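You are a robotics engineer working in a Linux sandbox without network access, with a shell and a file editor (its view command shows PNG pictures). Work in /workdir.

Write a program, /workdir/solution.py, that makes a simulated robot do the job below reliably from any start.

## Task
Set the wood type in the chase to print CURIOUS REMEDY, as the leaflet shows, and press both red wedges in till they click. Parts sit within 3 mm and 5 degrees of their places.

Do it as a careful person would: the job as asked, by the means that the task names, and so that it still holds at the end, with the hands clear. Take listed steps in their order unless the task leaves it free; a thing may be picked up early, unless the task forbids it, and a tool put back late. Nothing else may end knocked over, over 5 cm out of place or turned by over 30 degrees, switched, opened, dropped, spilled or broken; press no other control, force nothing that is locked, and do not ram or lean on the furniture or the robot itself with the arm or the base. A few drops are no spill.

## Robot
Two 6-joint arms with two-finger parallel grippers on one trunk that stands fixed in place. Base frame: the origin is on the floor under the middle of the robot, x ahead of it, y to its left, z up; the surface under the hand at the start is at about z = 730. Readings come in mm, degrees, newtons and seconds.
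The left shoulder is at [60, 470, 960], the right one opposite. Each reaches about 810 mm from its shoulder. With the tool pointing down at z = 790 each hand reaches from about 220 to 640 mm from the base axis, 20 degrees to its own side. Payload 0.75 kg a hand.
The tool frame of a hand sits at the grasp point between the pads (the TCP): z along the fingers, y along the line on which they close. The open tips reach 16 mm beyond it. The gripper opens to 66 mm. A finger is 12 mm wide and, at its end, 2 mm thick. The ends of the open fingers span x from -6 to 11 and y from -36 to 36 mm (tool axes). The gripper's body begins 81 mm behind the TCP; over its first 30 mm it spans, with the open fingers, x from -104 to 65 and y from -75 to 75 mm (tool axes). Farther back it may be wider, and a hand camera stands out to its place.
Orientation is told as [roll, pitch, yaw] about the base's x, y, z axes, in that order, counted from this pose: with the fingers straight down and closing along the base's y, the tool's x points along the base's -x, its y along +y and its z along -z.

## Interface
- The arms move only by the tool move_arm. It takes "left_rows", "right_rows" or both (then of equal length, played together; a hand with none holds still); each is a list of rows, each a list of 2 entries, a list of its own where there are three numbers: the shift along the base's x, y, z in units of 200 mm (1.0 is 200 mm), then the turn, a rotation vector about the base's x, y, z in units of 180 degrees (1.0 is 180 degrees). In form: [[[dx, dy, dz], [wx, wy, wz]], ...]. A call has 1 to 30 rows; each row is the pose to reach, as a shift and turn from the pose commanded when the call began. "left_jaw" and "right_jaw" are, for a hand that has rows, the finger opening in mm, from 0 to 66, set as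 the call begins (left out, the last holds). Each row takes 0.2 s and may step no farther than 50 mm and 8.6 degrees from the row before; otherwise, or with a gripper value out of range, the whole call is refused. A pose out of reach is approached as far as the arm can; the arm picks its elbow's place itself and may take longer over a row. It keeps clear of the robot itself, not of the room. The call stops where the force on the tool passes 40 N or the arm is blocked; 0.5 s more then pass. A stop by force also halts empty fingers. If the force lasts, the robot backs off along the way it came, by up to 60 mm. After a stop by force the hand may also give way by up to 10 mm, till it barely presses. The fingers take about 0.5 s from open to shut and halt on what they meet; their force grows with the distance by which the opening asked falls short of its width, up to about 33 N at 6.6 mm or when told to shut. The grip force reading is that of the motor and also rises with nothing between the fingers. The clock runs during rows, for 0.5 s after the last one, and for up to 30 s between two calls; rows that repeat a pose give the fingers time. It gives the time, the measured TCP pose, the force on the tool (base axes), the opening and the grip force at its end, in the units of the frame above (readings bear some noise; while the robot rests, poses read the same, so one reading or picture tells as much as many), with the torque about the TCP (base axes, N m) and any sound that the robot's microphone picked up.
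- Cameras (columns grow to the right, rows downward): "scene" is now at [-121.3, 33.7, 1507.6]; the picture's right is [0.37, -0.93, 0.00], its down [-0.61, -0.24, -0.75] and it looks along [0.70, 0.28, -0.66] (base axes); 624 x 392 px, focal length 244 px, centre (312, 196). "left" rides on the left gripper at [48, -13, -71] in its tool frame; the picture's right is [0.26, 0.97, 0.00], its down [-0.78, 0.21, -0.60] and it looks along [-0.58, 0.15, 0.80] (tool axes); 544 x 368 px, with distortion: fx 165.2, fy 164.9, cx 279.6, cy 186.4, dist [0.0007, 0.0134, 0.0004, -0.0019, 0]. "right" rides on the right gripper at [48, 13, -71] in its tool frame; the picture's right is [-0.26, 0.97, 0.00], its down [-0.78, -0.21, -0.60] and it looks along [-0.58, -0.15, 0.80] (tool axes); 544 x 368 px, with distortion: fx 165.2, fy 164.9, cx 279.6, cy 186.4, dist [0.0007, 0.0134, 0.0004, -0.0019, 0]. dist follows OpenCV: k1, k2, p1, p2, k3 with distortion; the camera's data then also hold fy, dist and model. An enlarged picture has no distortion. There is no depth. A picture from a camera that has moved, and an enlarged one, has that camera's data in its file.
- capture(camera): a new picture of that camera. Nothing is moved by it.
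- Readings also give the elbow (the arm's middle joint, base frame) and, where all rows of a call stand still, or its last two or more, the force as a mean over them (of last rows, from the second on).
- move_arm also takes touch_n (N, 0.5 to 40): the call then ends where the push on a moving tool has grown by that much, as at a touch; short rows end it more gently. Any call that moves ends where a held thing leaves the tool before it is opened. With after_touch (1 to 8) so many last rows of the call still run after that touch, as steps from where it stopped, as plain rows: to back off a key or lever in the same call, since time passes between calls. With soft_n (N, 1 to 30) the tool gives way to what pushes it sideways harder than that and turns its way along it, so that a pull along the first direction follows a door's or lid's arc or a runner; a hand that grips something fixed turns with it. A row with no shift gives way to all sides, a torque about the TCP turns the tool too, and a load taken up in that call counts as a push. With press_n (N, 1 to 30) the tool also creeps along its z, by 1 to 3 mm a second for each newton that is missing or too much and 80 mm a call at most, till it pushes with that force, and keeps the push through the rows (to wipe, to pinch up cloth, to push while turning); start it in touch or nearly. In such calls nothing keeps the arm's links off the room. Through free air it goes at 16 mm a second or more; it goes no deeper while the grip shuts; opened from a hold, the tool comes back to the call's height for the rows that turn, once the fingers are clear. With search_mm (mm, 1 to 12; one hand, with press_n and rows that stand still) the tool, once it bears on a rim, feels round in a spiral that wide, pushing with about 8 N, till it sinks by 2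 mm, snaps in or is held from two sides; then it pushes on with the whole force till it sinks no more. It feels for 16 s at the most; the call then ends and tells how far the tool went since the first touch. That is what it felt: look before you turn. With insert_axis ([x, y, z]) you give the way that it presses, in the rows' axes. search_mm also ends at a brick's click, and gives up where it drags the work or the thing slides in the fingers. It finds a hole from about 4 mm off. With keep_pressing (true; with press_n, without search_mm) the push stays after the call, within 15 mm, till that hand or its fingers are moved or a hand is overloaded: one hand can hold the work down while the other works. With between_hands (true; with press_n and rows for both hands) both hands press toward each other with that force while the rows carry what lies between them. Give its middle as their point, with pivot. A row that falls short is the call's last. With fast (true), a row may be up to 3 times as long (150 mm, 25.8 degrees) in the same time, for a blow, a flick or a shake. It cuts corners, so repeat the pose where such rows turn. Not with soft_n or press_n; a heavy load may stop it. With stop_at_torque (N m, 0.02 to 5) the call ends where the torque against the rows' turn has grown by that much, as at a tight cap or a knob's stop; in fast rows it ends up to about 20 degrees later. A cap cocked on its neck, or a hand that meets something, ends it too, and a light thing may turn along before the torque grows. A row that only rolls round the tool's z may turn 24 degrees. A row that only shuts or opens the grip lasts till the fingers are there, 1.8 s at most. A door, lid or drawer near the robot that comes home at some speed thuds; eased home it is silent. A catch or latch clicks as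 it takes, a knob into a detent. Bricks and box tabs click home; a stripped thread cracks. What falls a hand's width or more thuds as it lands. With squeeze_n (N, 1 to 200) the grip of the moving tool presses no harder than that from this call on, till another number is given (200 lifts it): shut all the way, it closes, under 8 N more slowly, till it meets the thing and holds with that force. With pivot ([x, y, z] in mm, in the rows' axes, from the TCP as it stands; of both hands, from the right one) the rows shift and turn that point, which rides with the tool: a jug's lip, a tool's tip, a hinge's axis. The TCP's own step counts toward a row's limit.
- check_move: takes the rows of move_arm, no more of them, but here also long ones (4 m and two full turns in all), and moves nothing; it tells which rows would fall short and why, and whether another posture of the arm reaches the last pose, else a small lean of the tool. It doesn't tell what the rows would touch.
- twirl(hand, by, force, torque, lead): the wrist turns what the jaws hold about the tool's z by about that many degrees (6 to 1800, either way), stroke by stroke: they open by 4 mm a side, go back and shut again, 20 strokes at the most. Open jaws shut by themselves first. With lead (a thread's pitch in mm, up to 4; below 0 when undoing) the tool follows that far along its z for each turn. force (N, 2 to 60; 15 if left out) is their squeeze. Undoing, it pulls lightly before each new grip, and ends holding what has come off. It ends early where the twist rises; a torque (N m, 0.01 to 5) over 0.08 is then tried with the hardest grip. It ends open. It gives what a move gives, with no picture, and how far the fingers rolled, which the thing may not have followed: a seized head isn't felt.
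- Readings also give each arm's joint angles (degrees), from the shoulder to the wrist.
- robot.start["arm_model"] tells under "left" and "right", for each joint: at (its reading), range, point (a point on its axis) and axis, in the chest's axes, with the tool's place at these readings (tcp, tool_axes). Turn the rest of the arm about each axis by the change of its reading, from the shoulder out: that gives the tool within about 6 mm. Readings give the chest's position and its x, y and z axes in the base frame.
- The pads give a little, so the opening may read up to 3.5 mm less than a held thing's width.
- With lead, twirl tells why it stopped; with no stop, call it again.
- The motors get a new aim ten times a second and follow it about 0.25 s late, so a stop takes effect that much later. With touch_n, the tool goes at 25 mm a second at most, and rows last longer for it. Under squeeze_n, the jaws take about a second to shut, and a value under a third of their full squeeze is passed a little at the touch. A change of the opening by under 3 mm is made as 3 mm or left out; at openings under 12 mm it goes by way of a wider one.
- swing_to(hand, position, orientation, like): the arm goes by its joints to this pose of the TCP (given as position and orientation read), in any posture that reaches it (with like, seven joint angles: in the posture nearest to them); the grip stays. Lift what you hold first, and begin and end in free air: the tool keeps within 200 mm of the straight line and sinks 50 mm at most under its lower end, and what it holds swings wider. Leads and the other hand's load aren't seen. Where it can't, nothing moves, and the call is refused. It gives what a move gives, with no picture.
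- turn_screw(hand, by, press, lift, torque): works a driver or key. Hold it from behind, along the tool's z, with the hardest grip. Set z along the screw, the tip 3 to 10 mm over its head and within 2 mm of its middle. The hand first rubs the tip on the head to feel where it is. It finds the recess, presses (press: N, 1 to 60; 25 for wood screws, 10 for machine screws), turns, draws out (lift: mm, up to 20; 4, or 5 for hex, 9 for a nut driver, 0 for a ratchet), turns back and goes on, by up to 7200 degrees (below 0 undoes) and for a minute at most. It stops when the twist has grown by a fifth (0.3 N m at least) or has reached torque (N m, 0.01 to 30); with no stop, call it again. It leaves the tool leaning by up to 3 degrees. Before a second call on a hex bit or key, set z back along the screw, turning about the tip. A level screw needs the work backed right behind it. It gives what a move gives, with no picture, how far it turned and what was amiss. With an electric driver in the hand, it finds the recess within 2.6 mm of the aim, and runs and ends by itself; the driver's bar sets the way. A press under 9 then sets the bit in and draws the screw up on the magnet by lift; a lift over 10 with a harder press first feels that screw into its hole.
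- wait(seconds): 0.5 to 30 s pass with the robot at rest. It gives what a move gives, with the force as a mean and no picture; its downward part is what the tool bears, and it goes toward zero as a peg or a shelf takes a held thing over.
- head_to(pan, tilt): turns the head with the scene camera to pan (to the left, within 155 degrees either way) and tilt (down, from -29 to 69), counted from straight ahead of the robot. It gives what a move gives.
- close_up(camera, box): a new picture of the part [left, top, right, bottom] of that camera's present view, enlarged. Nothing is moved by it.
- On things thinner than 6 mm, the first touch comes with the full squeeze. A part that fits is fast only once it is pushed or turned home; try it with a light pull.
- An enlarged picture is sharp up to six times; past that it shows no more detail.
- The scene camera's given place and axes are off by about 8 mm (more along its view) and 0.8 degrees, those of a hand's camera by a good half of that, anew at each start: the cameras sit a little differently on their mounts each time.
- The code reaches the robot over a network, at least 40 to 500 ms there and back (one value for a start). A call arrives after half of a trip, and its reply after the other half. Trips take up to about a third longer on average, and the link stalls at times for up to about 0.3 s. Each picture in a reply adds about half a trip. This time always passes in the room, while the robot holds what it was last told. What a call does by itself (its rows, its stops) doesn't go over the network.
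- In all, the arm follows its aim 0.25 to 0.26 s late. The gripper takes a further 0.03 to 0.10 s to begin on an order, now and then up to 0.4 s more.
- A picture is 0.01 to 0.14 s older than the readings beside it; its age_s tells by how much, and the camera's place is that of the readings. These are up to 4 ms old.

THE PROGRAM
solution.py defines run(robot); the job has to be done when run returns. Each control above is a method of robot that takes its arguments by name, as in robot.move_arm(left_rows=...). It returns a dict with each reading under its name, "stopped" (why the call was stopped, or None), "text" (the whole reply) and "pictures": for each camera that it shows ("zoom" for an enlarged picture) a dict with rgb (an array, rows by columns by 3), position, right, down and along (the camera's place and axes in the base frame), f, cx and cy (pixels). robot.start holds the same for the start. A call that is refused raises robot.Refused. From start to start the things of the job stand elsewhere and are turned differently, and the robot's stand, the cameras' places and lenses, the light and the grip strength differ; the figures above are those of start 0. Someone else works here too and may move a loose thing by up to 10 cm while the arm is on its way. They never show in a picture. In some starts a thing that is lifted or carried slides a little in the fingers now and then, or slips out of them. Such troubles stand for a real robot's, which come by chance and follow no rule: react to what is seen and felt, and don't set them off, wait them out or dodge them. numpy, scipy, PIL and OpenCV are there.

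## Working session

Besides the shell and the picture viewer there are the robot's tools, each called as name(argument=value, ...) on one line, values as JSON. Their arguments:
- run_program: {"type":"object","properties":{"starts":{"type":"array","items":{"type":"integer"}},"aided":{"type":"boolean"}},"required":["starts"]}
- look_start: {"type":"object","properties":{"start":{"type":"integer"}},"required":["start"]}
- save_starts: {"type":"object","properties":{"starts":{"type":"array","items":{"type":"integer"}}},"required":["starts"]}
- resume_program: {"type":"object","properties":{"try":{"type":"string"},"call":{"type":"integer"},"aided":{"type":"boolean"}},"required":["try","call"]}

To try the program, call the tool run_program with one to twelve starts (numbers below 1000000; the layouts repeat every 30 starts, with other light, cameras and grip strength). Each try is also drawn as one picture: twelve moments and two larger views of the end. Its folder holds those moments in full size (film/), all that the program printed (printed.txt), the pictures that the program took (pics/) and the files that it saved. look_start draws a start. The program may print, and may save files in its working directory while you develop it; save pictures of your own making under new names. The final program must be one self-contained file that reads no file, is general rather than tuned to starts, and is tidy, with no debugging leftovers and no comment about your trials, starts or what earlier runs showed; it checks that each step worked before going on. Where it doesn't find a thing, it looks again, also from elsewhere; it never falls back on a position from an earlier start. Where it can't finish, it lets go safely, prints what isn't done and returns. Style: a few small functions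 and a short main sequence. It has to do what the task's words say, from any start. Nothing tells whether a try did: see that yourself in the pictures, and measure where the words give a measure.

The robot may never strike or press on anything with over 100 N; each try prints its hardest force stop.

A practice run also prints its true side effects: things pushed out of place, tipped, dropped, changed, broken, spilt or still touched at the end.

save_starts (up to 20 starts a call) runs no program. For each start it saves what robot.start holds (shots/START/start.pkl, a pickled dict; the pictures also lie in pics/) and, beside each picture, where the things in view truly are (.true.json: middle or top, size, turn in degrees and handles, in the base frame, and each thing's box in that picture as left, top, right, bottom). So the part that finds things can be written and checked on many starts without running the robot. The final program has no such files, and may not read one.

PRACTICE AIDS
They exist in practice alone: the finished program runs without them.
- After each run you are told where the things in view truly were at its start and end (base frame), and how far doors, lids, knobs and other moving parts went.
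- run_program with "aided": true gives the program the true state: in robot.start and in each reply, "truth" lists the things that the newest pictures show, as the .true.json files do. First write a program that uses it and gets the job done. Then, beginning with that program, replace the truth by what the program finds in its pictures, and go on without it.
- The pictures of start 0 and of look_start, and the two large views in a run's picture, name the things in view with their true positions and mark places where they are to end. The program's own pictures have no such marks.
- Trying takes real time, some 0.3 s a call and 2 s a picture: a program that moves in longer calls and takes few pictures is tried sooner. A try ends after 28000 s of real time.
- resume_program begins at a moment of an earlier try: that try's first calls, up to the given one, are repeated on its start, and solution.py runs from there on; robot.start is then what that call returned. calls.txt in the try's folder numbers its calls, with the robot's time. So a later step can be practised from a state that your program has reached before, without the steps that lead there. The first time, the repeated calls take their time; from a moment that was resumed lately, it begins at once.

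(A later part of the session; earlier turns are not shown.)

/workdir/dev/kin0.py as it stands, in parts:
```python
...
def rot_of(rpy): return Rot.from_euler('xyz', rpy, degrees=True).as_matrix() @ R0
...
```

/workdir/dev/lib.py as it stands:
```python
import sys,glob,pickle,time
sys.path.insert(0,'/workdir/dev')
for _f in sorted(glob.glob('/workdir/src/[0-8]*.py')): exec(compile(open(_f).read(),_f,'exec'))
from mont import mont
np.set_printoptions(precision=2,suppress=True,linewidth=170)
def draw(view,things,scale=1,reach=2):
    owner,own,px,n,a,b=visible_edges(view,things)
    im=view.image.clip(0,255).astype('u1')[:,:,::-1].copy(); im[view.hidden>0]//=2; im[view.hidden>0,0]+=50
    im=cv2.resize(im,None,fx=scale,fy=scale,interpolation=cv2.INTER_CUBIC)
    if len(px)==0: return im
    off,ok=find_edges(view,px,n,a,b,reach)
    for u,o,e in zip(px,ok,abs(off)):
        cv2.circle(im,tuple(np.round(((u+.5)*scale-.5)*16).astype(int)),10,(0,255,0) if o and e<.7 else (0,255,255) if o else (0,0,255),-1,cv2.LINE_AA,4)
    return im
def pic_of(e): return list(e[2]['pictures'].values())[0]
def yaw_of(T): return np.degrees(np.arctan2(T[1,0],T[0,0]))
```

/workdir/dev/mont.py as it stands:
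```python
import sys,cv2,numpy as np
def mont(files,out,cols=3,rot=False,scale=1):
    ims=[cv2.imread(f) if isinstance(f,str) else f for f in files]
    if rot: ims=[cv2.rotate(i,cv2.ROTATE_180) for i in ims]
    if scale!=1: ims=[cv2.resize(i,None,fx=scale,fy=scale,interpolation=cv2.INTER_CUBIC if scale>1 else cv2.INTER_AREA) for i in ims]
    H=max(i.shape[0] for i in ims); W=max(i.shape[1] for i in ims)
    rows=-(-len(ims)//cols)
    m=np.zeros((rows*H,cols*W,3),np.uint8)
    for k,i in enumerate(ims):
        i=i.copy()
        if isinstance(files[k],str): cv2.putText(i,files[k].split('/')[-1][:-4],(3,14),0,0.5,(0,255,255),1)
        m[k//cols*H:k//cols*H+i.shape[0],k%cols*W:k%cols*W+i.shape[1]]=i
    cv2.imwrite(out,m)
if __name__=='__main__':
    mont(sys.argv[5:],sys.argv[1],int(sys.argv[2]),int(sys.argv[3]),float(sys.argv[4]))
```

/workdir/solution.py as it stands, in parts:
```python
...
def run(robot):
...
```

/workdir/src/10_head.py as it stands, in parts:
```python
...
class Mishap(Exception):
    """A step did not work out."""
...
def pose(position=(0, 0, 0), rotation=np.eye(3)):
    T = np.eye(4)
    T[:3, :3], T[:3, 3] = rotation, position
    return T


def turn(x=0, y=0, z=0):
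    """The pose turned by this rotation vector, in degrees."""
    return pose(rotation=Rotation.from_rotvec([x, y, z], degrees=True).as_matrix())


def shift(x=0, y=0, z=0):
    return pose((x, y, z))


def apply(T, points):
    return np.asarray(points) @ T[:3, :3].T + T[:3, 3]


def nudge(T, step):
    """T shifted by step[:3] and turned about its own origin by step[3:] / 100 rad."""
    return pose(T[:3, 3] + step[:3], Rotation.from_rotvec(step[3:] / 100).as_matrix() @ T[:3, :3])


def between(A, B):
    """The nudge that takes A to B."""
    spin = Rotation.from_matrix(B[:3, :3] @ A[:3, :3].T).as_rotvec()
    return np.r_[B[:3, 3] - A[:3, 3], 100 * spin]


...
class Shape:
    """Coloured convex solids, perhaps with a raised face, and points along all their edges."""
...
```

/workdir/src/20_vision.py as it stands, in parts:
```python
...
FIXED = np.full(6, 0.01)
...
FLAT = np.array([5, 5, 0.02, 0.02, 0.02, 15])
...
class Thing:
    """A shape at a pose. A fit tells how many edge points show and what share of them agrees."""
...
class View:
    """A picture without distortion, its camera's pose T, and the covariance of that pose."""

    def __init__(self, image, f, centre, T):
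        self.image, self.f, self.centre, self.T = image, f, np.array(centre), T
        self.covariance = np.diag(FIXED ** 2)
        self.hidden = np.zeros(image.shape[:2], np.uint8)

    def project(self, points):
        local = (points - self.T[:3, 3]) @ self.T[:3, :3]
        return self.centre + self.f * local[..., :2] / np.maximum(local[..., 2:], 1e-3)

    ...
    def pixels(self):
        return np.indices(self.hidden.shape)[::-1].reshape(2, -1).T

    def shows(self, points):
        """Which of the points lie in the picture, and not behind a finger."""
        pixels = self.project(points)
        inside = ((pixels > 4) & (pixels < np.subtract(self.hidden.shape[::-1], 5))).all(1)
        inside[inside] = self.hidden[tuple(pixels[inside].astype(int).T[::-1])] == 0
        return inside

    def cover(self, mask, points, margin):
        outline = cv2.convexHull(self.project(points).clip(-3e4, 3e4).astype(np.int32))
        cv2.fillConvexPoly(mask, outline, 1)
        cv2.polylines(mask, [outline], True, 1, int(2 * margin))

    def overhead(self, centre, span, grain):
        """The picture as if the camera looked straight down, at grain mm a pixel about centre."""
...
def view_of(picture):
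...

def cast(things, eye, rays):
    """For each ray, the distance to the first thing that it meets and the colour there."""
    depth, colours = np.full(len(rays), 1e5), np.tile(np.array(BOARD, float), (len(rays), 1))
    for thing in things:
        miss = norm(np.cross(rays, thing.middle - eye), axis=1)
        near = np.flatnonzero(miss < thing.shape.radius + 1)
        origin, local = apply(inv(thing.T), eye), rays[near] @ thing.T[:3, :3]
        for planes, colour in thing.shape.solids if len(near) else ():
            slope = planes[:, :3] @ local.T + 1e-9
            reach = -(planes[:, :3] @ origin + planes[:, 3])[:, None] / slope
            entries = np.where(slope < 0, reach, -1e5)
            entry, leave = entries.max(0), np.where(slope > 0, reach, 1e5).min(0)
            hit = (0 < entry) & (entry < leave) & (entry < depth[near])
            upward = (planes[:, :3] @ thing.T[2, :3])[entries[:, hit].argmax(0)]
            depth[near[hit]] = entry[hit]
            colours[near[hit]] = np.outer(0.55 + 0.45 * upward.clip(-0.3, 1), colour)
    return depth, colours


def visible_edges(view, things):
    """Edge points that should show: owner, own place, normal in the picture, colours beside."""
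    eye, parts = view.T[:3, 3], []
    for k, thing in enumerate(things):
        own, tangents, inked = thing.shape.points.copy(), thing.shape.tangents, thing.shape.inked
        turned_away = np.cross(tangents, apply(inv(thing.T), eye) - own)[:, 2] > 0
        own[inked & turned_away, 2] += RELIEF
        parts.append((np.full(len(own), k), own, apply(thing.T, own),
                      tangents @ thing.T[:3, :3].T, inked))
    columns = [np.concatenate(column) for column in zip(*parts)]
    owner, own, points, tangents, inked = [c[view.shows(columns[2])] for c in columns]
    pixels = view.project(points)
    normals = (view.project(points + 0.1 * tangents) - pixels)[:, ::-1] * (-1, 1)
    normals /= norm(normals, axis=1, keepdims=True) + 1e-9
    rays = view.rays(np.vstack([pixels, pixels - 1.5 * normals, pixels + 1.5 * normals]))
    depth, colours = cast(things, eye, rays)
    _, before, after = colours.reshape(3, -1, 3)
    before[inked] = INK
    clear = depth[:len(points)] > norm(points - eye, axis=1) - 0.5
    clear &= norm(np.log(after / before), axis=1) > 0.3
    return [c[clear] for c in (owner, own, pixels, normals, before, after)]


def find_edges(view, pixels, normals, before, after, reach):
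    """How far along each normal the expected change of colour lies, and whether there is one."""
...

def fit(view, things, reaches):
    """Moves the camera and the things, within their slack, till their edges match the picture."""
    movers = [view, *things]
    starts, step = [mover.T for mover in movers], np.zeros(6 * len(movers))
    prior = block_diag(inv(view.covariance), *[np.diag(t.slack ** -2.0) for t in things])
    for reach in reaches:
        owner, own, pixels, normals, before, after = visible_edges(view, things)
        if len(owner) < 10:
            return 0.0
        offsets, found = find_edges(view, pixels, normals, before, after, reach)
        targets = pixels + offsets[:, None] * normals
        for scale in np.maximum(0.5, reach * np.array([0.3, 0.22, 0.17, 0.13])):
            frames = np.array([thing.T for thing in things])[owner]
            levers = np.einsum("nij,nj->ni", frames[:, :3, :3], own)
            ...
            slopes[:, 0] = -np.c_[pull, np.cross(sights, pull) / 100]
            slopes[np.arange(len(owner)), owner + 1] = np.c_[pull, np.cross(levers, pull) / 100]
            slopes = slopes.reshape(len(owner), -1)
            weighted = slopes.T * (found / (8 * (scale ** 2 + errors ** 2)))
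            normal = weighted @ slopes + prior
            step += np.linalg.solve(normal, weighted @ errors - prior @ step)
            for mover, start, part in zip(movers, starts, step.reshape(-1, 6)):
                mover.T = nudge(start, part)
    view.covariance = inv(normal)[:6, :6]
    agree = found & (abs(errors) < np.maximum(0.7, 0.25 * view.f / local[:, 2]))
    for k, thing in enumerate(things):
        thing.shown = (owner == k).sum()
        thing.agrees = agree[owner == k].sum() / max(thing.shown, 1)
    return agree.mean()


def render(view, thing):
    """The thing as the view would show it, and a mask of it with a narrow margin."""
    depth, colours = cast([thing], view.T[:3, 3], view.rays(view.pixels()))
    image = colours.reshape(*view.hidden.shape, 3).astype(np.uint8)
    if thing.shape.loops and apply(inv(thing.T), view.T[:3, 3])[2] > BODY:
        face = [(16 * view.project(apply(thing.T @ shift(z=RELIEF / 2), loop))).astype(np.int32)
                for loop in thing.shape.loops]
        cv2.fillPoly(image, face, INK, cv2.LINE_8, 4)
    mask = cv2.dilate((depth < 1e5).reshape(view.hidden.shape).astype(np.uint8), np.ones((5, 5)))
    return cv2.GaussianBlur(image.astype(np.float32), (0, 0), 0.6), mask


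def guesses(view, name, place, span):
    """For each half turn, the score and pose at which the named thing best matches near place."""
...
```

```bash
cd /workdir && cat > dev/fing.py <<'E'
exec(open('/workdir/dev/lib.py').read())
from scipy.optimize import least_squares
from kin0 import rot_of
L=pickle.load(open('/workdir/runs/006_start0/log.pkl','rb'))
ZT,ZU=15.8,-10
def corners(p,g,s): 
    x0,y0,y1,X0,X1,Y0,Y1=p
    return np.vstack([box((x0,9.7),(s*(g/2+y0),s*(g/2+y1)),(ZT,)),box((X0,X1),(s*(g/2+Y0),s*(g/2+Y1)),(ZU,))])
E=[(0,1),(2,3),(0,2),(1,3),(0,4),(1,5),(2,6),(3,7)]
p=np.array([-.3,0,1.7,-12.3,12.9,2.7,10.1]); c=np.zeros(6)
V=[]
for i in (86,89,92,95):
    r=[e[2] for e in L[:i] if 'left_finger_gap' in e[2]][-1]; v=view_of(pic_of(L[i])); v.M=inv(pose(r['left_position'],rot_of(r['left_orientation'])))@v.T; v.g=r['left_finger_gap']; V.append(v); print(v.g,v.M[:3,3])
M=V[0].M
for reach in (25,15,8,4,3,2,2):
    D=[]
    for v in V:
        v.T=nudge(M,c)
        for s in (-1,1):
            C=corners(p,v.g,s); uv=v.project(C); h=list(cv2.convexHull(uv.astype('f4'),returnPoints=False).ravel()); cen=uv.mean(0)
            for a,b in zip(h,np.roll(h,1)):
                if (min(a,b),max(a,b)) not in E: continue
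                n=max(2,int(norm(uv[a]-uv[b])/4)); t=((np.arange(n)+.5)/n)[:,None]
                px=v.project(C[a]*(1-t)+C[b]*t); nn=(uv[b]-uv[a])[::-1]*(-1,1); nn/=norm(nn); nn*=np.sign(nn@(px[0]-cen)); N=np.tile(nn,(n,1))
                ok=v.shows(C[a]*(1-t)+C[b]*t)
                off,f=find_edges(v,px,N,np.tile(BLACK,(n,1))*1.,np.tile((130,125,120),(n,1))*1.,reach); f&=ok
                D.append((v,s,a,b,t[f],(px+off[:,None]*N)[f],nn))
    def res(x):
        out=[]
        for v,s,a,b,t,tg,nn in D:
            v.T=nudge(M,x[7:]); C=corners(x[:7],v.g,s); out.append((v.project(C[a]*(1-t)+C[b]*t)-tg)@nn)
        return np.r_[np.concatenate(out),x[10:]*3,x[7:10]*.05]
    s=least_squares(res,np.r_[p,c],loss='cauchy',f_scale=max(.4,reach*.2)); p,c=s.x[:7],s.x[7:]
    print(reach,p,c,np.median(abs(s.fun)),len(s.fun))
ims=[]
for v in V:
    v.T=nudge(M,c); im=v.image.astype('u1')[:,:,::-1].copy()
    for s in (-1,1):
        uv=v.project(corners(p,v.g,s))
        for a,b in E: cv2.line(im,tuple((uv[a]*16).astype(int)),tuple((uv[b]*16).astype(int)),(0,255,0),1,cv2.LINE_AA,4)
    ims.append(im)
mont(ims,'/tmp/m.png',2)
E
python3 dev/fing.py
```

```text
66.0 [ 47.97 -13.   -71.11]
50.0 [ 48.14 -12.92 -71.33]
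36.0 [ 47.95 -12.97 -71.34]
20.0 [ 47.96 -12.89 -71.42]
25 [  0.02   0.24   1.91 -11.18  17.01   4.37   9.08] [ 6.4   1.86 -3.55  4.06 -0.    1.48] 0.6178869130907949 491
15 [ -0.63  -0.06   1.52 -10.94  15.36   3.54  11.47] [ 5.58 -0.1  -2.46  2.26  0.02  1.08] 0.21663364198658153 482
8 [ -0.4   -0.11   1.58 -10.73  14.6    3.02  13.07] [ 5.37 -1.63 -2.09  0.96  0.05  0.5 ] 0.1638510107471582 503
4 [-0.31 -0.09  1.57 -9.59 14.54  2.42 13.2 ] [ 5.36 -2.05 -2.02  0.6   0.02  0.28] 0.0830472697483333 513
3 [-0.3  -0.09  1.57 -9.55 14.56  2.41 13.16] [ 5.37 -2.02 -2.03  0.63  0.01  0.29] 0.0746047396616604 510
2 [-0.29 -0.09  1.59 -9.51 14.58  2.4  13.14] [ 5.38 -1.99 -2.04  0.65  0.01  0.3 ] 0.069494221556675 506
2 [-0.29 -0.09  1.59 -9.51 14.58  2.4  13.13] [ 5.38 -1.99 -2.04  0.65  0.01  0.3 ] 0.0710806116247233 505
```

View /tmp/m.png

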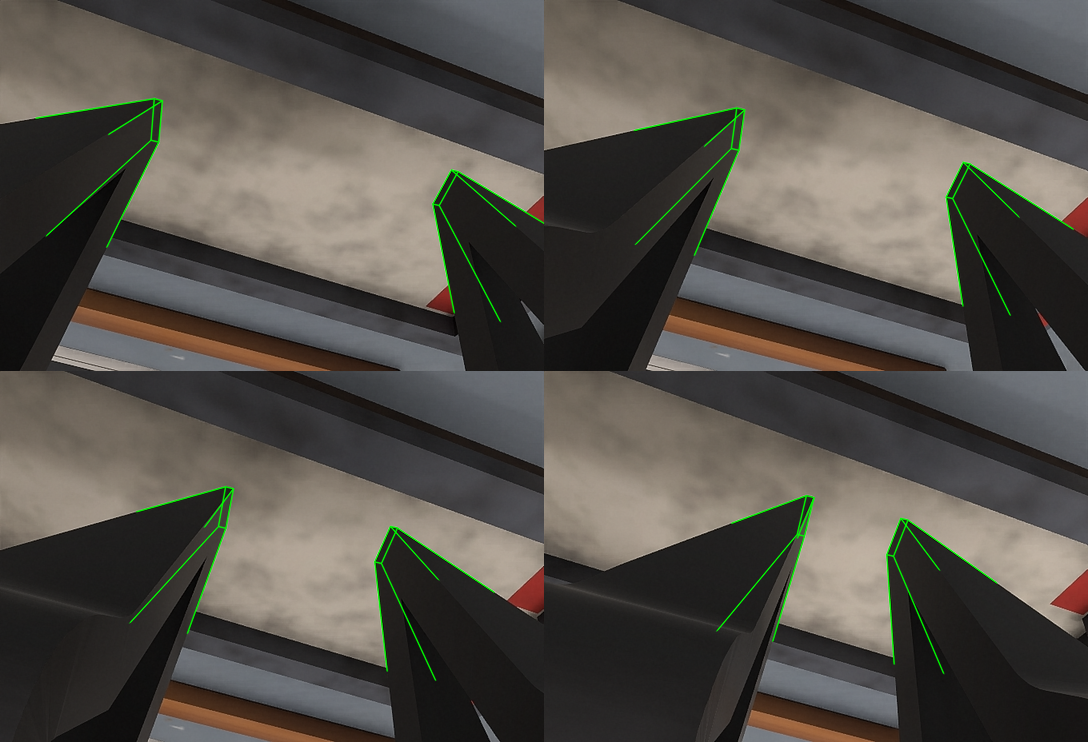

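```bash
cd /workdir && python3 - <<'E'
import pickle,numpy as np
L=pickle.load(open('runs/012_start0/log.pkl','rb'))
s=L[0][2]
for side in ('left','right'):
    m=s['arm_model'][side]
    for k,v in m.items(): print(side,k,v)
p=s['pictures']['left']; print({k:v for k,v in p.items() if k!='rgb'})
print([k for k in s]); print(L[1][2]['text'][:400]); print([k for k in L[2][2]])
E
cat > /tmp/t2.py <<'E'
exec(open('/workdir/dev/lib.py').read())
import cProfile,pstats
L=pickle.load(open('/workdir/runs/006_start0/log.pkl','rb'))
v=view_of(pic_of(L[7]))
cProfile.run("[g for n in SORTS for g in guesses(v,n,np.array([460.,375,740]),15)]",'/tmp/prof')
pstats.Stats('/tmp/prof').sort_stats('tottime').print_stats(6)
E
python3 /tmp/t2.py | tail -12
```

```text
left at [30.33, 17.75, 0.0, 81.79, -0.02, 81.41, 30.17]
left range [[-175.0, 175.0], [-104.0, 70.0], [0.0, 0.0], [2.0, 178.0], [-175.0, 175.0], [-105.0, 126.0], [-175.0, 175.0]]
left point [[60.0, 470.0, -48.0], [60.0, 470.0, 0.0], [60.0, 470.0, 0.0], [187.9, 395.2, 267.6], [358.1, 295.6, 234.4], [443.3, 245.8, 217.9], [441.8, 246.7, 113.1]]
left axis [[0.0, 0.0, -1.0], [0.5049, 0.8632, 0.0], [0.0, 0.0, 0.0], [0.5049, 0.8632, 0.0], [-0.8512, 0.498, 0.1657], [0.505, 0.8631, 0.0003], [0.0142, -0.0086, 0.9999]]
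left slides [False, False, False, False, False, False, False]
left tcp [440.5, 247.5, 18.1]
left tool_axes [[-0.9999, 0.0019, 0.0134], [0.0021, 1.0, 0.0086], [-0.0134, 0.0086, -0.9999]]
right at [52.24, 17.36, 0.0, 74.41, -0.04, 89.11, 52.04]
right range [[-175.0, 175.0], [-104.0, 70.0], [0.0, 0.0], [2.0, 178.0], [-175.0, 175.0], [-105.0, 126.0], [-175.0, 175.0]]
right point [[60.0, -470.0, -48.0], [60.0, -470.0, 0.0], [60.0, -470.0, 0.0], [149.6, -354.3, 268.6], [272.0, -196.3, 262.4], [333.3, -117.2, 259.3], [332.3, -118.6, 154.5]]
right axis [[0.0, 0.0, 1.0], [-0.7906, 0.6124, 0.0], [0.0, 0.0, 0.0], [-0.7906, 0.6124, 0.0], [0.6121, 0.7902, -0.0309], [-0.7906, 0.6124, -0.0006], [-0.0089, -0.0126, -0.9999]]
right slides [False, False, False, False, False, False, False]
right tcp [331.6, -119.7, 59.6]
right tool_axes [[-1.0, -0.0026, 0.0082], [-0.0027, 0.9999, -0.0125], [-0.0081, -0.0126, -0.9999]]
{'position': array([ 393.2,  234.2, 1049.8]), 'right': array([-0.2556,  0.9667,  0.0127]), 'down': array([0.7837, 0.1995, 0.5883]), 'along': array([ 0.5661,  0.1603, -0.8086]), 'f': 165.2, 'cx': 279.6, 'cy': 186.4, 'fy': 164.9, 'dist': array([ 0.0007,  0.0134,  0.0004, -0.0019,  0.    ]), 'model': 'radial', 'age_s': 0.068}
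['stopped', 'text', 'time_s', 'left_position', 'left_orientation', 'left_wrist_force', 'left_wrist_torque', 'left_finger_gap', 'left_grasp_force', 'left_joint angles', 'left_elbow', 'right_position', 'right_orientation', 'right_wrist_force', 'right_wrist_torque', 'right_finger_gap', 'right_grasp_force', 'right_joint angles', 'right_elbow', 'chest position', 'chest axes', 'head pan, tilt', 'pictures', 'arm_model']
time_s: 2.1
left_position: [503.7, 182.4, 812.3]
left_orientation: [-1.1, -9.1, -89.9]
left_wrist_force: [-9.8, 5.7, 1.8]
left_wrist_torque: [0.13, 0.18, -0.06]
left_finger_gap: 66.0
left_grasp_force: 0.0
left_joint angles: [29.8, 42.4, 0.0, 73.7, 9.6, 60.7, -64.8]
left_elbow: [274.1, 348.0, 1141.1]
right_position: [331.7, -119.7, 1019.5]
right_orientation: [-0.7, 0.5, 0.1]
right_wrist_force: [-0.
['stopped', 'text', 'time_s', 'left_position', 'left_orientation', 'left_wrist_force', 'left_wrist_torque', 'left_finger_gap', 'left_grasp_force', 'left_joint angles', 'left_elbow', 'right_position', 'right_orientation', 'right_wrist_force', 'right_wrist_torque', 'right_finger_gap', 'right_grasp_force', 'right_joint angles', 'right_elbow', "left joints allow a turn about the tool's z of", 'chest position', 'chest axes', 'head pan, tilt', 'pictures', 'qc', 'tag', 'side']
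   Ordered by: internal time
   List reduced from 108 to 6 due to restriction <6>

   ncalls  tottime  percall  cumtime  percall filename:lineno(function)
      519    2.799    0.005    2.799    0.005 {matchTemplate}
      519    0.124    0.000    0.337    0.001 /workdir/src/20_vision.py:78(cast)
       32    0.086    0.003    3.629    0.113 /workdir/src/20_vision.py:191(guesses)
     2100    0.056    0.000    0.056    0.000 {method 'reduce' of 'numpy.ufunc' objects}
      543    0.050    0.000    0.050    0.000 {GaussianBlur}
     1038    0.048    0.000    0.053    0.000 /workdir/src/10_head.py:85(turn)
```

```bash
cd /workdir && tail -n 22 runs/010_start0/solution.py; python3 dev/mont.py /tmp/m.png 2 0 1 runs/010_start0/pics/005_zoom.png runs/010_start0/pics/008_zoom.png runs/010_start0/pics/012_zoom.png runs/010_start0/pics/018_zoom.png
```

```text
        return s.r
def proj(pic, P):
    d = np.array(P, float)-pic['position']
    return np.array([pic['cx']+pic['f']*d@pic['right']/(d@pic['along']), pic['cy']+pic['f']*d@pic['down']/(d@pic['along'])])
def zoom_at(robot, cam, pic, P, z):
    c = proj(pic,P); H,W = pic['rgb'].shape[:2]
    w,h = W/z/2, H/z/2
    c = np.clip(c,[w,h],[W-w,H-h])
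    return robot.close_up(camera=cam, box=[int(round(v)) for v in (c[0]-w,c[1]-h,c[0]+w,c[1]+h)])
def run(robot):
    robot=Logged(robot)
    L = Arm(robot,'left'); L.cR=R0.copy()
    c=np.array([330.,150,1080])
    L.go([330,150,1050],R0)
    robot.head_to(pan=16, tilt=38)
    pic = robot.capture(camera='scene')['pictures']['scene']
    d=c-pic['position']; az=np.degrees(np.arctan2(d[1],d[0])); el=np.degrees(np.arctan2(-d[2],np.hypot(d[0],d[1])))
    for yaw,jaw in [(0,36),(0,66),(90,36),(-90,36),(-45,36)]:
        L.go(c,Rz(az)@Ry(30)@Rz(yaw)@R0,jaw=jaw,hold=4)
        zoom_at(robot,'scene',pic,L.p-20*L.R[:,2],6)
        zoom_at(robot,'scene',pic,L.p-60*L.R[:,2],3)
    dump()
```

View /tmp/m.png

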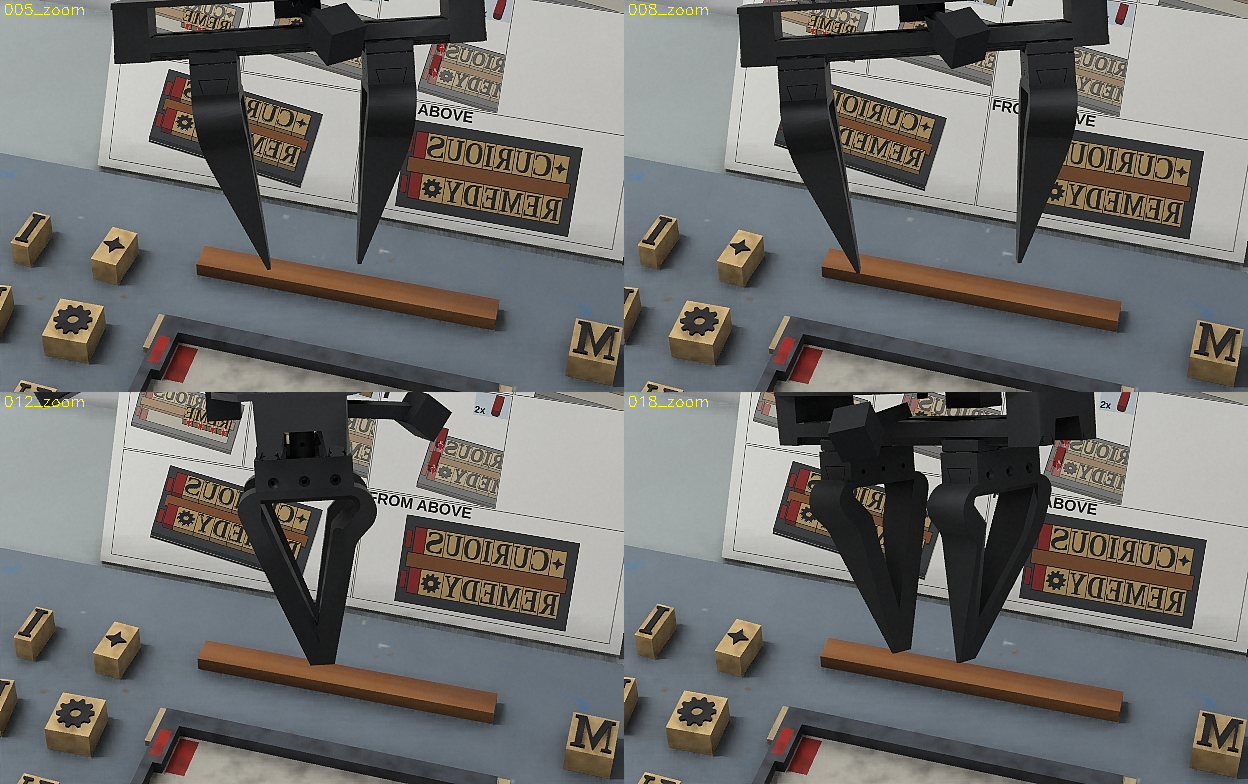

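```bash
cd /workdir/src && python3 - <<'E'
s=open('20_vision.py').read()
i=s.index('def render(')
s=s[:i]+'''def template(view, thing):
    """The thing and a narrow margin as the view would show them, less their mean colour."""
    depth, colours = cast([thing], view.T[:3, 3], view.rays(view.pixels()))
    image = colours.reshape(*view.hidden.shape, 3).astype(np.float32)
    if thing.shape.loops and apply(inv(thing.T), view.T[:3, 3])[2] > BODY:
        face = [(16 * view.project(apply(thing.T @ shift(z=RELIEF / 2), loop))).astype(np.int32)
                for loop in thing.shape.loops]
        cv2.fillPoly(image, face, INK, cv2.LINE_8, 4)
    mask = cv2.dilate((depth < 1e5).reshape(view.hidden.shape).astype(np.uint8), np.ones((5, 5)))
    image = cv2.GaussianBlur(image, (0, 0), 0.6)
    return (image - image[mask > 0].mean(0)) * mask[..., None]


def best_guess(view, name, place, span):
    """The score and the pose at which the named thing looks most like the picture near place."""
    shape = SHAPES[name]
    grain, centre = max(1.25, shape.radius / 40), place + (0, 0, shape.size[2] / 2)
    whole = view.overhead(centre, shape.radius + 3 + span, grain)
    frame = view.overhead(centre, shape.radius + 3, grain)
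    guesses = []
    for yaw in np.arange(0, 180 if name in SYMMETRIC else 360, 140 * grain / shape.radius):
        T = pose(place) @ turn(z=yaw)
        scores = cv2.matchTemplate(whole.image, template(frame, Thing(name, T)),
                                   cv2.TM_CCOEFF_NORMED)
        _, score, _, spot = cv2.minMaxLoc(scores)
        x, y = grain * (np.array(spot) - len(scores) // 2)
        guesses.append((score, name, shift(x, -y) @ T))
    return max(guesses, key=lambda guess: guess[0])


def identify(view, names, place, span, others):
    """The one of the named things that stands near place, or None."""
    guesses = sorted((best_guess(view, name, place, span) for name in names),
                     key=lambda guess: -guess[0])
    tried = []
    for score, name, T in guesses[:2]:
        for flip in (0,) if name in SYMMETRIC else (0, 180):
            thing = Thing(name, T @ turn(z=flip), FLAT)
            if score > 0.3 and view.shows(apply(thing.T, thing.shape.corners)).all():
                fit(view, [thing], (6, 4, 3, 2, 2), others)
                tried.append(thing)
    best = max(tried, key=lambda thing: thing.agrees, default=None)
    return best if best and best.shown > 20 and best.agrees > 0.6 else None


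def warm_spots(view, known, height):
    """Place and half extent of each patch of wood or red that no known thing accounts for."""
    red, _, blue = cv2.split(cv2.GaussianBlur(view.image, (0, 0), 1))
    warm = ((red - blue > 0.17 * (red + blue)) & (red > 45)).astype(np.uint8)
    covered = view.hidden.copy()
    for thing in known:
        view.cover(covered, apply(thing.T, thing.shape.corners), 2)
    warm = cv2.morphologyEx(warm & ~covered, cv2.MORPH_CLOSE, np.ones((7, 7)))
    warm = cv2.morphologyEx(warm, cv2.MORPH_OPEN, np.ones((9, 9)))
    spots = []
    for outline in cv2.findContours(warm, cv2.RETR_EXTERNAL, cv2.CHAIN_APPROX_NONE)[0]:
        rays = view.rays(outline[:, 0])
        if rays[:, 2].max() < -0.3:
            points = view.T[:3, 3] + rays * (height - view.T[2, 3]) / rays[:, 2:]
            spots.append(((points.min(0) + points.max(0)) / 2, np.ptp(points, axis=0).max() / 2))
    return spots


'''
s=s.replace('''def fit(view, things, reaches):
    """Moves the camera and the things, within their slack, till their edges match the picture."""
''','''def fit(view, things, reaches, others=()):
    """Moves the camera and the things, within their slack, till their edges match the picture.

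    The others only stand in the way. Returns the share of the edge points that agree.
    """
''').replace("visible_edges(view, things)\n        if","visible_edges(view, things, others)\n        if").replace("def visible_edges(view, things):","def visible_edges(view, things, others=()):").replace("cast(things, eye, rays)\n    _, before","cast([*things, *others], eye, rays)\n    _, before")
s=s.replace('''    movers = [view, *things]
''','''    movers = [view, *things]
    for thing in things:
        thing.shown = thing.agrees = 0
''')
s=s.replace("    view.covariance = inv(normal)[:6, :6]\n","    view.fitted = inv(normal)[:6, :6]\n")
s=s.replace("self.covariance = np.diag(FIXED ** 2)","self.covariance = self.fitted = np.diag(FIXED ** 2)")
s=s.replace('''"""A picture without distortion, its camera's pose T, and the covariance of that pose."""''','''"""A picture without distortion and its camera's pose T, whose covariance a fit narrows."""''')
open('20_vision.py','w').write(s)
E
cat > 30_arm.py <<'E'
# ---------------------------------------------------------------- the arms

DOWN = turn(y=180)  # the tool with its fingers straight down
TIP = shift(4.7, 0, 15.8)  # the point between the ends of the fingers, from the TCP
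SPAN = 605.9  # from shoulder to wrist with the elbow straight
HAND = 215.6  # from wrist to finger ends
STIFFNESS = np.array([1.5, 3.0, 3.0, 0.3, 0.5, 0.2])  # of the joints, N m a degree
NEAR = [120, 10, 440, 226]  # the part of a hand's picture that shows the work


def finger(gap, side, body=False):
    """Corners of a finger's end or, generously, of its body; the origin is between the ends."""
    sections = ([(-33, 24, 2, 30, -48), (-36, 24, 4, 30, -68)] if body else
                [(-5, 5, -0.1, 1.6, 0), (-23.4, 14.8, 4.9, 24.7, -51.6)])
    return np.vstack([box((x0, x1), side * (gap / 2 + np.array([y0, y1])), (z,))
                      for x0, x1, y0, y1, z in sections])


class Arm:
    """One arm: its model, the errors of that model, and moves that allow for its soft joints."""

    def __init__(self, robot, side):
        self.robot, self.side = robot, side
        start, used = robot.start, [0, 1, 3, 4, 5, 6]
        model = start["arm_model"][side]
        chest = pose(start["chest position"], np.transpose(start["chest axes"]))
        self.points = apply(chest, model["point"])[used]
        axes = np.array(model["axis"])[used] @ chest[:3, :3].T
        self.axes = axes / norm(axes, axis=1, keepdims=True)
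        self.limits = (np.array(model["range"])[used] + (0.5, -0.5)).T
        self.q = self.zero = np.array(model["at"])[used]
        axes = Rotation.from_matrix(np.transpose(model["tool_axes"])).as_matrix()
        self.rest = chest @ pose(model["tcp"], axes)
        self.read(start)
        self.told_mount = inv(self.forward(self.q)[0]) @ view_of(start["pictures"][side]).T
        self.mount = inv(TIP) @ self.told_mount
        # Errors of the arm's foot (a nudge), of its joints (degrees) and of its hand (a nudge).
        self.errors = np.zeros(18)
        self.covariance = np.diag(np.repeat([15, 2, 2, 2, 1.5, 1], 3) ** 2.0)
        self.aim, self.bias, self.parked = None, np.zeros(6), False
        self.held = self.grip = None

    def forward(self, q):
        """The TCP's pose as read at joint angles q, and its nudge for a degree of each joint."""
        T, axes, points = np.eye(4), [], []
        spins = Rotation.from_rotvec(self.axes * (q - self.zero)[:, None], degrees=True)
        for axis, point, spin in zip(self.axes, self.points, spins.as_matrix()):
            axes.append(T[:3, :3] @ axis)
            points.append(apply(T, point))
            T = T @ pose(point - spin @ point, spin)
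        T = T @ self.rest
        return T, np.radians(np.c_[np.cross(axes, T[:3, 3] - points), 100 * np.array(axes)].T)

    def inverse(self, T, q):
        """The joint angles near q at which the TCP reads T, or None."""
        for _ in range(60):
            now, slopes = self.forward(q)
            error = between(now, T)
            if norm(error) < 0.002:
                return np.r_[q[:5], (q[5] + 180) % 360 - 180]
            step = np.linalg.solve(slopes.T @ slopes + 0.001 * np.eye(6), slopes.T @ error)
            q = q + step / max(1, abs(step).max() / 25)
            q[2] = max(q[2], 15)
        return None

    def frames(self, errors):
        shoulder = pose(self.points[1])
        return nudge(shoulder, errors[:6]) @ inv(shoulder), TIP @ nudge(np.eye(4), errors[12:])

    def tips(self, q, errors=None):
        """Where the finger ends truly are at joint readings q."""
        errors = self.errors if errors is None else errors
        foot, hand = self.frames(errors)
        return foot @ self.forward(q + errors[6:12])[0] @ hand

    def solve(self, T):
        """The joint readings that put the finger ends at T, or None."""
        foot, hand = self.frames(self.errors)
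        T = inv(foot) @ T @ inv(hand)
        bearings = [np.arctan2(*(p - self.points[0])[1::-1]) for p in (T[:3, 3], self.points[4])]
        waist = self.zero[0] + self.axes[0, 2] * np.degrees(bearings[0] - bearings[1])
        seed = np.array([waist, 30, 80, 0, 70, 0])
        spin = Rotation.from_matrix(self.forward(seed)[0][:3, :3].T @ T[:3, :3]).as_quat()
        seed[5] = np.degrees(2 * np.arctan2(spin[2], spin[3])) * self.axes[5] @ self.rest[:3, 2]
        q = self.inverse(T, seed)
        if q is None:
            return None
        q = q - self.errors[6:12]
        within = (q > self.limits[0]).all() and (q < self.limits[1]).all()
        return q if within and q[2] > 24 and q[4] > 12 else None

    @property
    def T(self):
        return self.tips(self.q)

    def read(self, reply):
        angles = Rotation.from_euler("xyz", reply[f"{self.side}_orientation"], degrees=True)
        told = pose(reply[f"{self.side}_position"], angles.as_matrix()) @ DOWN
        joints = np.delete(reply[f"{self.side}_joint angles"], 2)
        q = self.inverse(told, joints)
        self.q, self.gap = joints if q is None else q, reply[f"{self.side}_finger_gap"]
        self.said = reply["text"]

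    def swing(self, T):
        """Goes through free air to the pose T as read. The robot's aim is known from then on."""
        angles = Rotation.from_matrix((T @ DOWN)[:3, :3]).as_euler("xyz", degrees=True)
        reply = self.robot.swing_to(hand=self.side, position=T[:3, 3].tolist(),
                                    orientation=angles.tolist())
        self.read(reply)
        self.aim = None if reply["stopped"] else self.inverse(T, self.q)

    def lead(self, q, way, force):
        """How far the aim must lie beyond q against weight, friction and a force on the tool."""
        T, slopes = self.forward(q)
        sag = norm((T[:3, 3] - self.points[1])[:2]) / 420
        friction = np.array([0.17, 0.3 + 0.47 * sag, 0.22, 0.14, 0.18, 0.14])
        wrench = np.r_[force, np.cross(T[:3, :3] @ TIP[:3, 3], force) / 100]
        torques = np.degrees(wrench @ slopes) / 1000
        return self.bias + friction * way - (0, sag, 0.33, 0, 0, 0) + torques / STIFFNESS

    def send(self, aims, jaw=None):
        """Plays these joint aims, with more between them where a step is too long for a row."""
        rows = [self.aim]
        for aim in np.clip(aims, *self.limits):
            step = between(self.forward(rows[-1])[0], self.forward(aim)[0])
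            count = int(max(norm(step[:3]) / 45, norm(step[3:]) / 13.5)) + 1
            rows += list(np.linspace(rows[-1], aim, count + 1)[1:])
        for first in range(1, len(rows), 22):
            start, part = self.forward(self.aim)[0], rows[first:first + 22]
            steps = [between(start, self.forward(aim)[0]) for aim in part]
            order = {f"{self.side}_rows": [[(step[:3] / 200).tolist(),
                                            (step[3:] / 100 / np.pi).tolist()] for step in steps]}
            if jaw is not None:
                order[f"{self.side}_jaw"] = float(np.clip(jaw, 0, 66))
            reply = self.robot.move_arm(**order)
            self.read(reply)
            self.aim, self.parked = part[-1], False
            if reply["stopped"]:
                self.aim = None
                raise Mishap(f"the {self.side} arm was stopped: {reply['stopped']}")

    def move(self, T, pace=25, force=(0, 0, 0), jaw=None):
        """Takes the finger ends to T, by about pace mm a row and no lower than either end."""
        goal, last, aims = self.solve(T), self.q, []
        if goal is None:
            raise Mishap(f"the {self.side} arm cannot reach {T[:3, 3].round()}")
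        lowest = min(T[2, 3], self.T[2, 3])
        count = int(max(norm(between(self.T, T)[:3]) / pace, abs(goal - last).max() / 5)) + 2
        for share in np.sin(np.linspace(0, np.pi / 2, count + 1)[1:]) ** 2:
            q = self.q + share * (goal - self.q)
            q[1] -= max(0, lowest - self.tips(q)[2, 3]) / -self.forward(q)[1][2, 1]
            way = np.clip((q - last) * count ** 2 / 0.3, -1, 1)
            aims.append(q + self.lead(q, way, share * np.array(force)))
            last = q
        self.send(aims, jaw)

    def settle(self, T, within):
        """Corrects the pose in free air till it is within so many mm of T, or nearly."""
        goal = self.solve(T)
        for attempt in range(6):
            error = between(self.T, T)
            if max(norm(error[:3]), 0.7 * norm(error[3:])) < within * (1 + 0.15 * attempt):
                return
            self.bias = np.clip(self.bias + 0.35 * (goal - self.q), -0.5, 0.5)
            way = np.clip((goal - self.q) / 0.12, -1, 1)
            self.send([goal + self.lead(goal, way, (0, 0, 0))])

    def relax(self, jaw=None, rows=1):
        """Stays where it is and stops pushing."""
        self.send([self.q + self.lead(self.q, 0, (0, 0, 0))] * rows, jaw)

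    def snap(self, part):
        """An enlarged picture from the hand, with the fingers marked as in the way."""
        view = view_of(self.robot.close_up(camera=self.side, box=part)["pictures"]["zoom"])
        q = self.inverse(view.T @ inv(self.told_mount), self.q)
        self.q = self.q if q is None else q
        view.T = self.T @ self.mount
        for side, body in itertools.product((-1, 1), (False, True)):
            view.cover(view.hidden, apply(self.T, finger(self.gap, side, body)), 3)
        return view

    def find_fingers(self):
        """Measures where the camera sits from how the ends of the open fingers appear."""
        view = self.snap([180, 100, 380, 235])
        view.T, view.hidden = self.mount, 0 * view.hidden
        view.covariance = np.diag(np.repeat([5, 0.5], 3) ** 2)
        fingers = Shape([(finger(self.gap, side), BLACK) for side in (-1, 1)])
        fingers = Thing("fingers", np.eye(4), FIXED, fingers)
        share = fit(view, [fingers], (50, 40, 25, 15, 8, 4, 3, 2))
        if share > 0.3:
            self.mount = view.T
        return share

    def camera_slopes(self):
        here = self.T @ self.mount
        return np.transpose([between(here, self.tips(self.q, self.errors + step) @ self.mount)
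                             for step in 0.01 * np.eye(18)]) / 0.01

    def learn(self, view):
        """Corrects the arm's model by a fitted view, as a Kalman filter does."""
        gain = self.covariance @ self.camera_slopes().T @ inv(view.covariance)
        for _ in range(3):
            self.errors = self.errors + gain @ between(self.T @ self.mount, view.T)
        self.covariance -= gain @ (view.covariance - view.fitted) @ gain.T
        self.covariance += np.diag(np.repeat([0.25, 0.03, 0.04, 0.08, 0.1, 0.05], 3) ** 2)


E
cd /workdir && cat > /tmp/t3.py <<'E'
exec(open('/workdir/dev/lib.py').read())
L=pickle.load(open('/workdir/runs/006_start0/log.pkl','rb'))
class Rb: start=L[0][2]
rng=np.random.default_rng(0)
for side in ('left','right'):
    a=Arm(Rb,side); bad=0; t=time.time()
    for k in range(200):
        q=rng.uniform([-40,0,26,-50,15,-170],[70,68,130,50,110,170]); T=a.tips(q)
        if T[2,2]>-.6: continue
        s=a.solve(T)
        if s is None or abs(s-q).max()>.1: bad+=1; print(q,s)
    print(side,bad,time.time()-t,a.mount[:3,3])
class Rb2(Rb):
    def close_up(camera,box): return L[86][2]
a=Arm(Rb2,'left'); a.read(L[84][2]); print(a.gap,a.find_fingers(),a.mount[:3,3]+TIP[:3,3]-a.told_mount[:3,3])
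ims=[]
for i in (85,91,94):
    v=view_of(pic_of(L[i])); v.T=a.mount
    for side, body in itertools.product((-1, 1), (False, True)): v.cover(v.hidden, finger(L[i-1][2]['left_finger_gap'], side, body), 2)
    im=v.image.astype('u1')[:,:,::-1].copy(); cv2.drawContours(im,cv2.findContours(v.hidden,cv2.RETR_LIST,cv2.CHAIN_APPROX_NONE)[0],-1,(0,255,0)); cv2.rectangle(im,NEAR[:2],NEAR[2:],(0,0,255)); ims.append(im)
mont(ims,'/tmp/m.png',3)
E
python3 /tmp/t3.py
```

```text
left 0 0.20554351806640625 [ 43.57 -12.86 -86.85]
right 0 0.20430707931518555 [ 43.17  12.61 -86.24]
66.0 0.717391304347826 [ 5.15 -2.64 -1.83]
```

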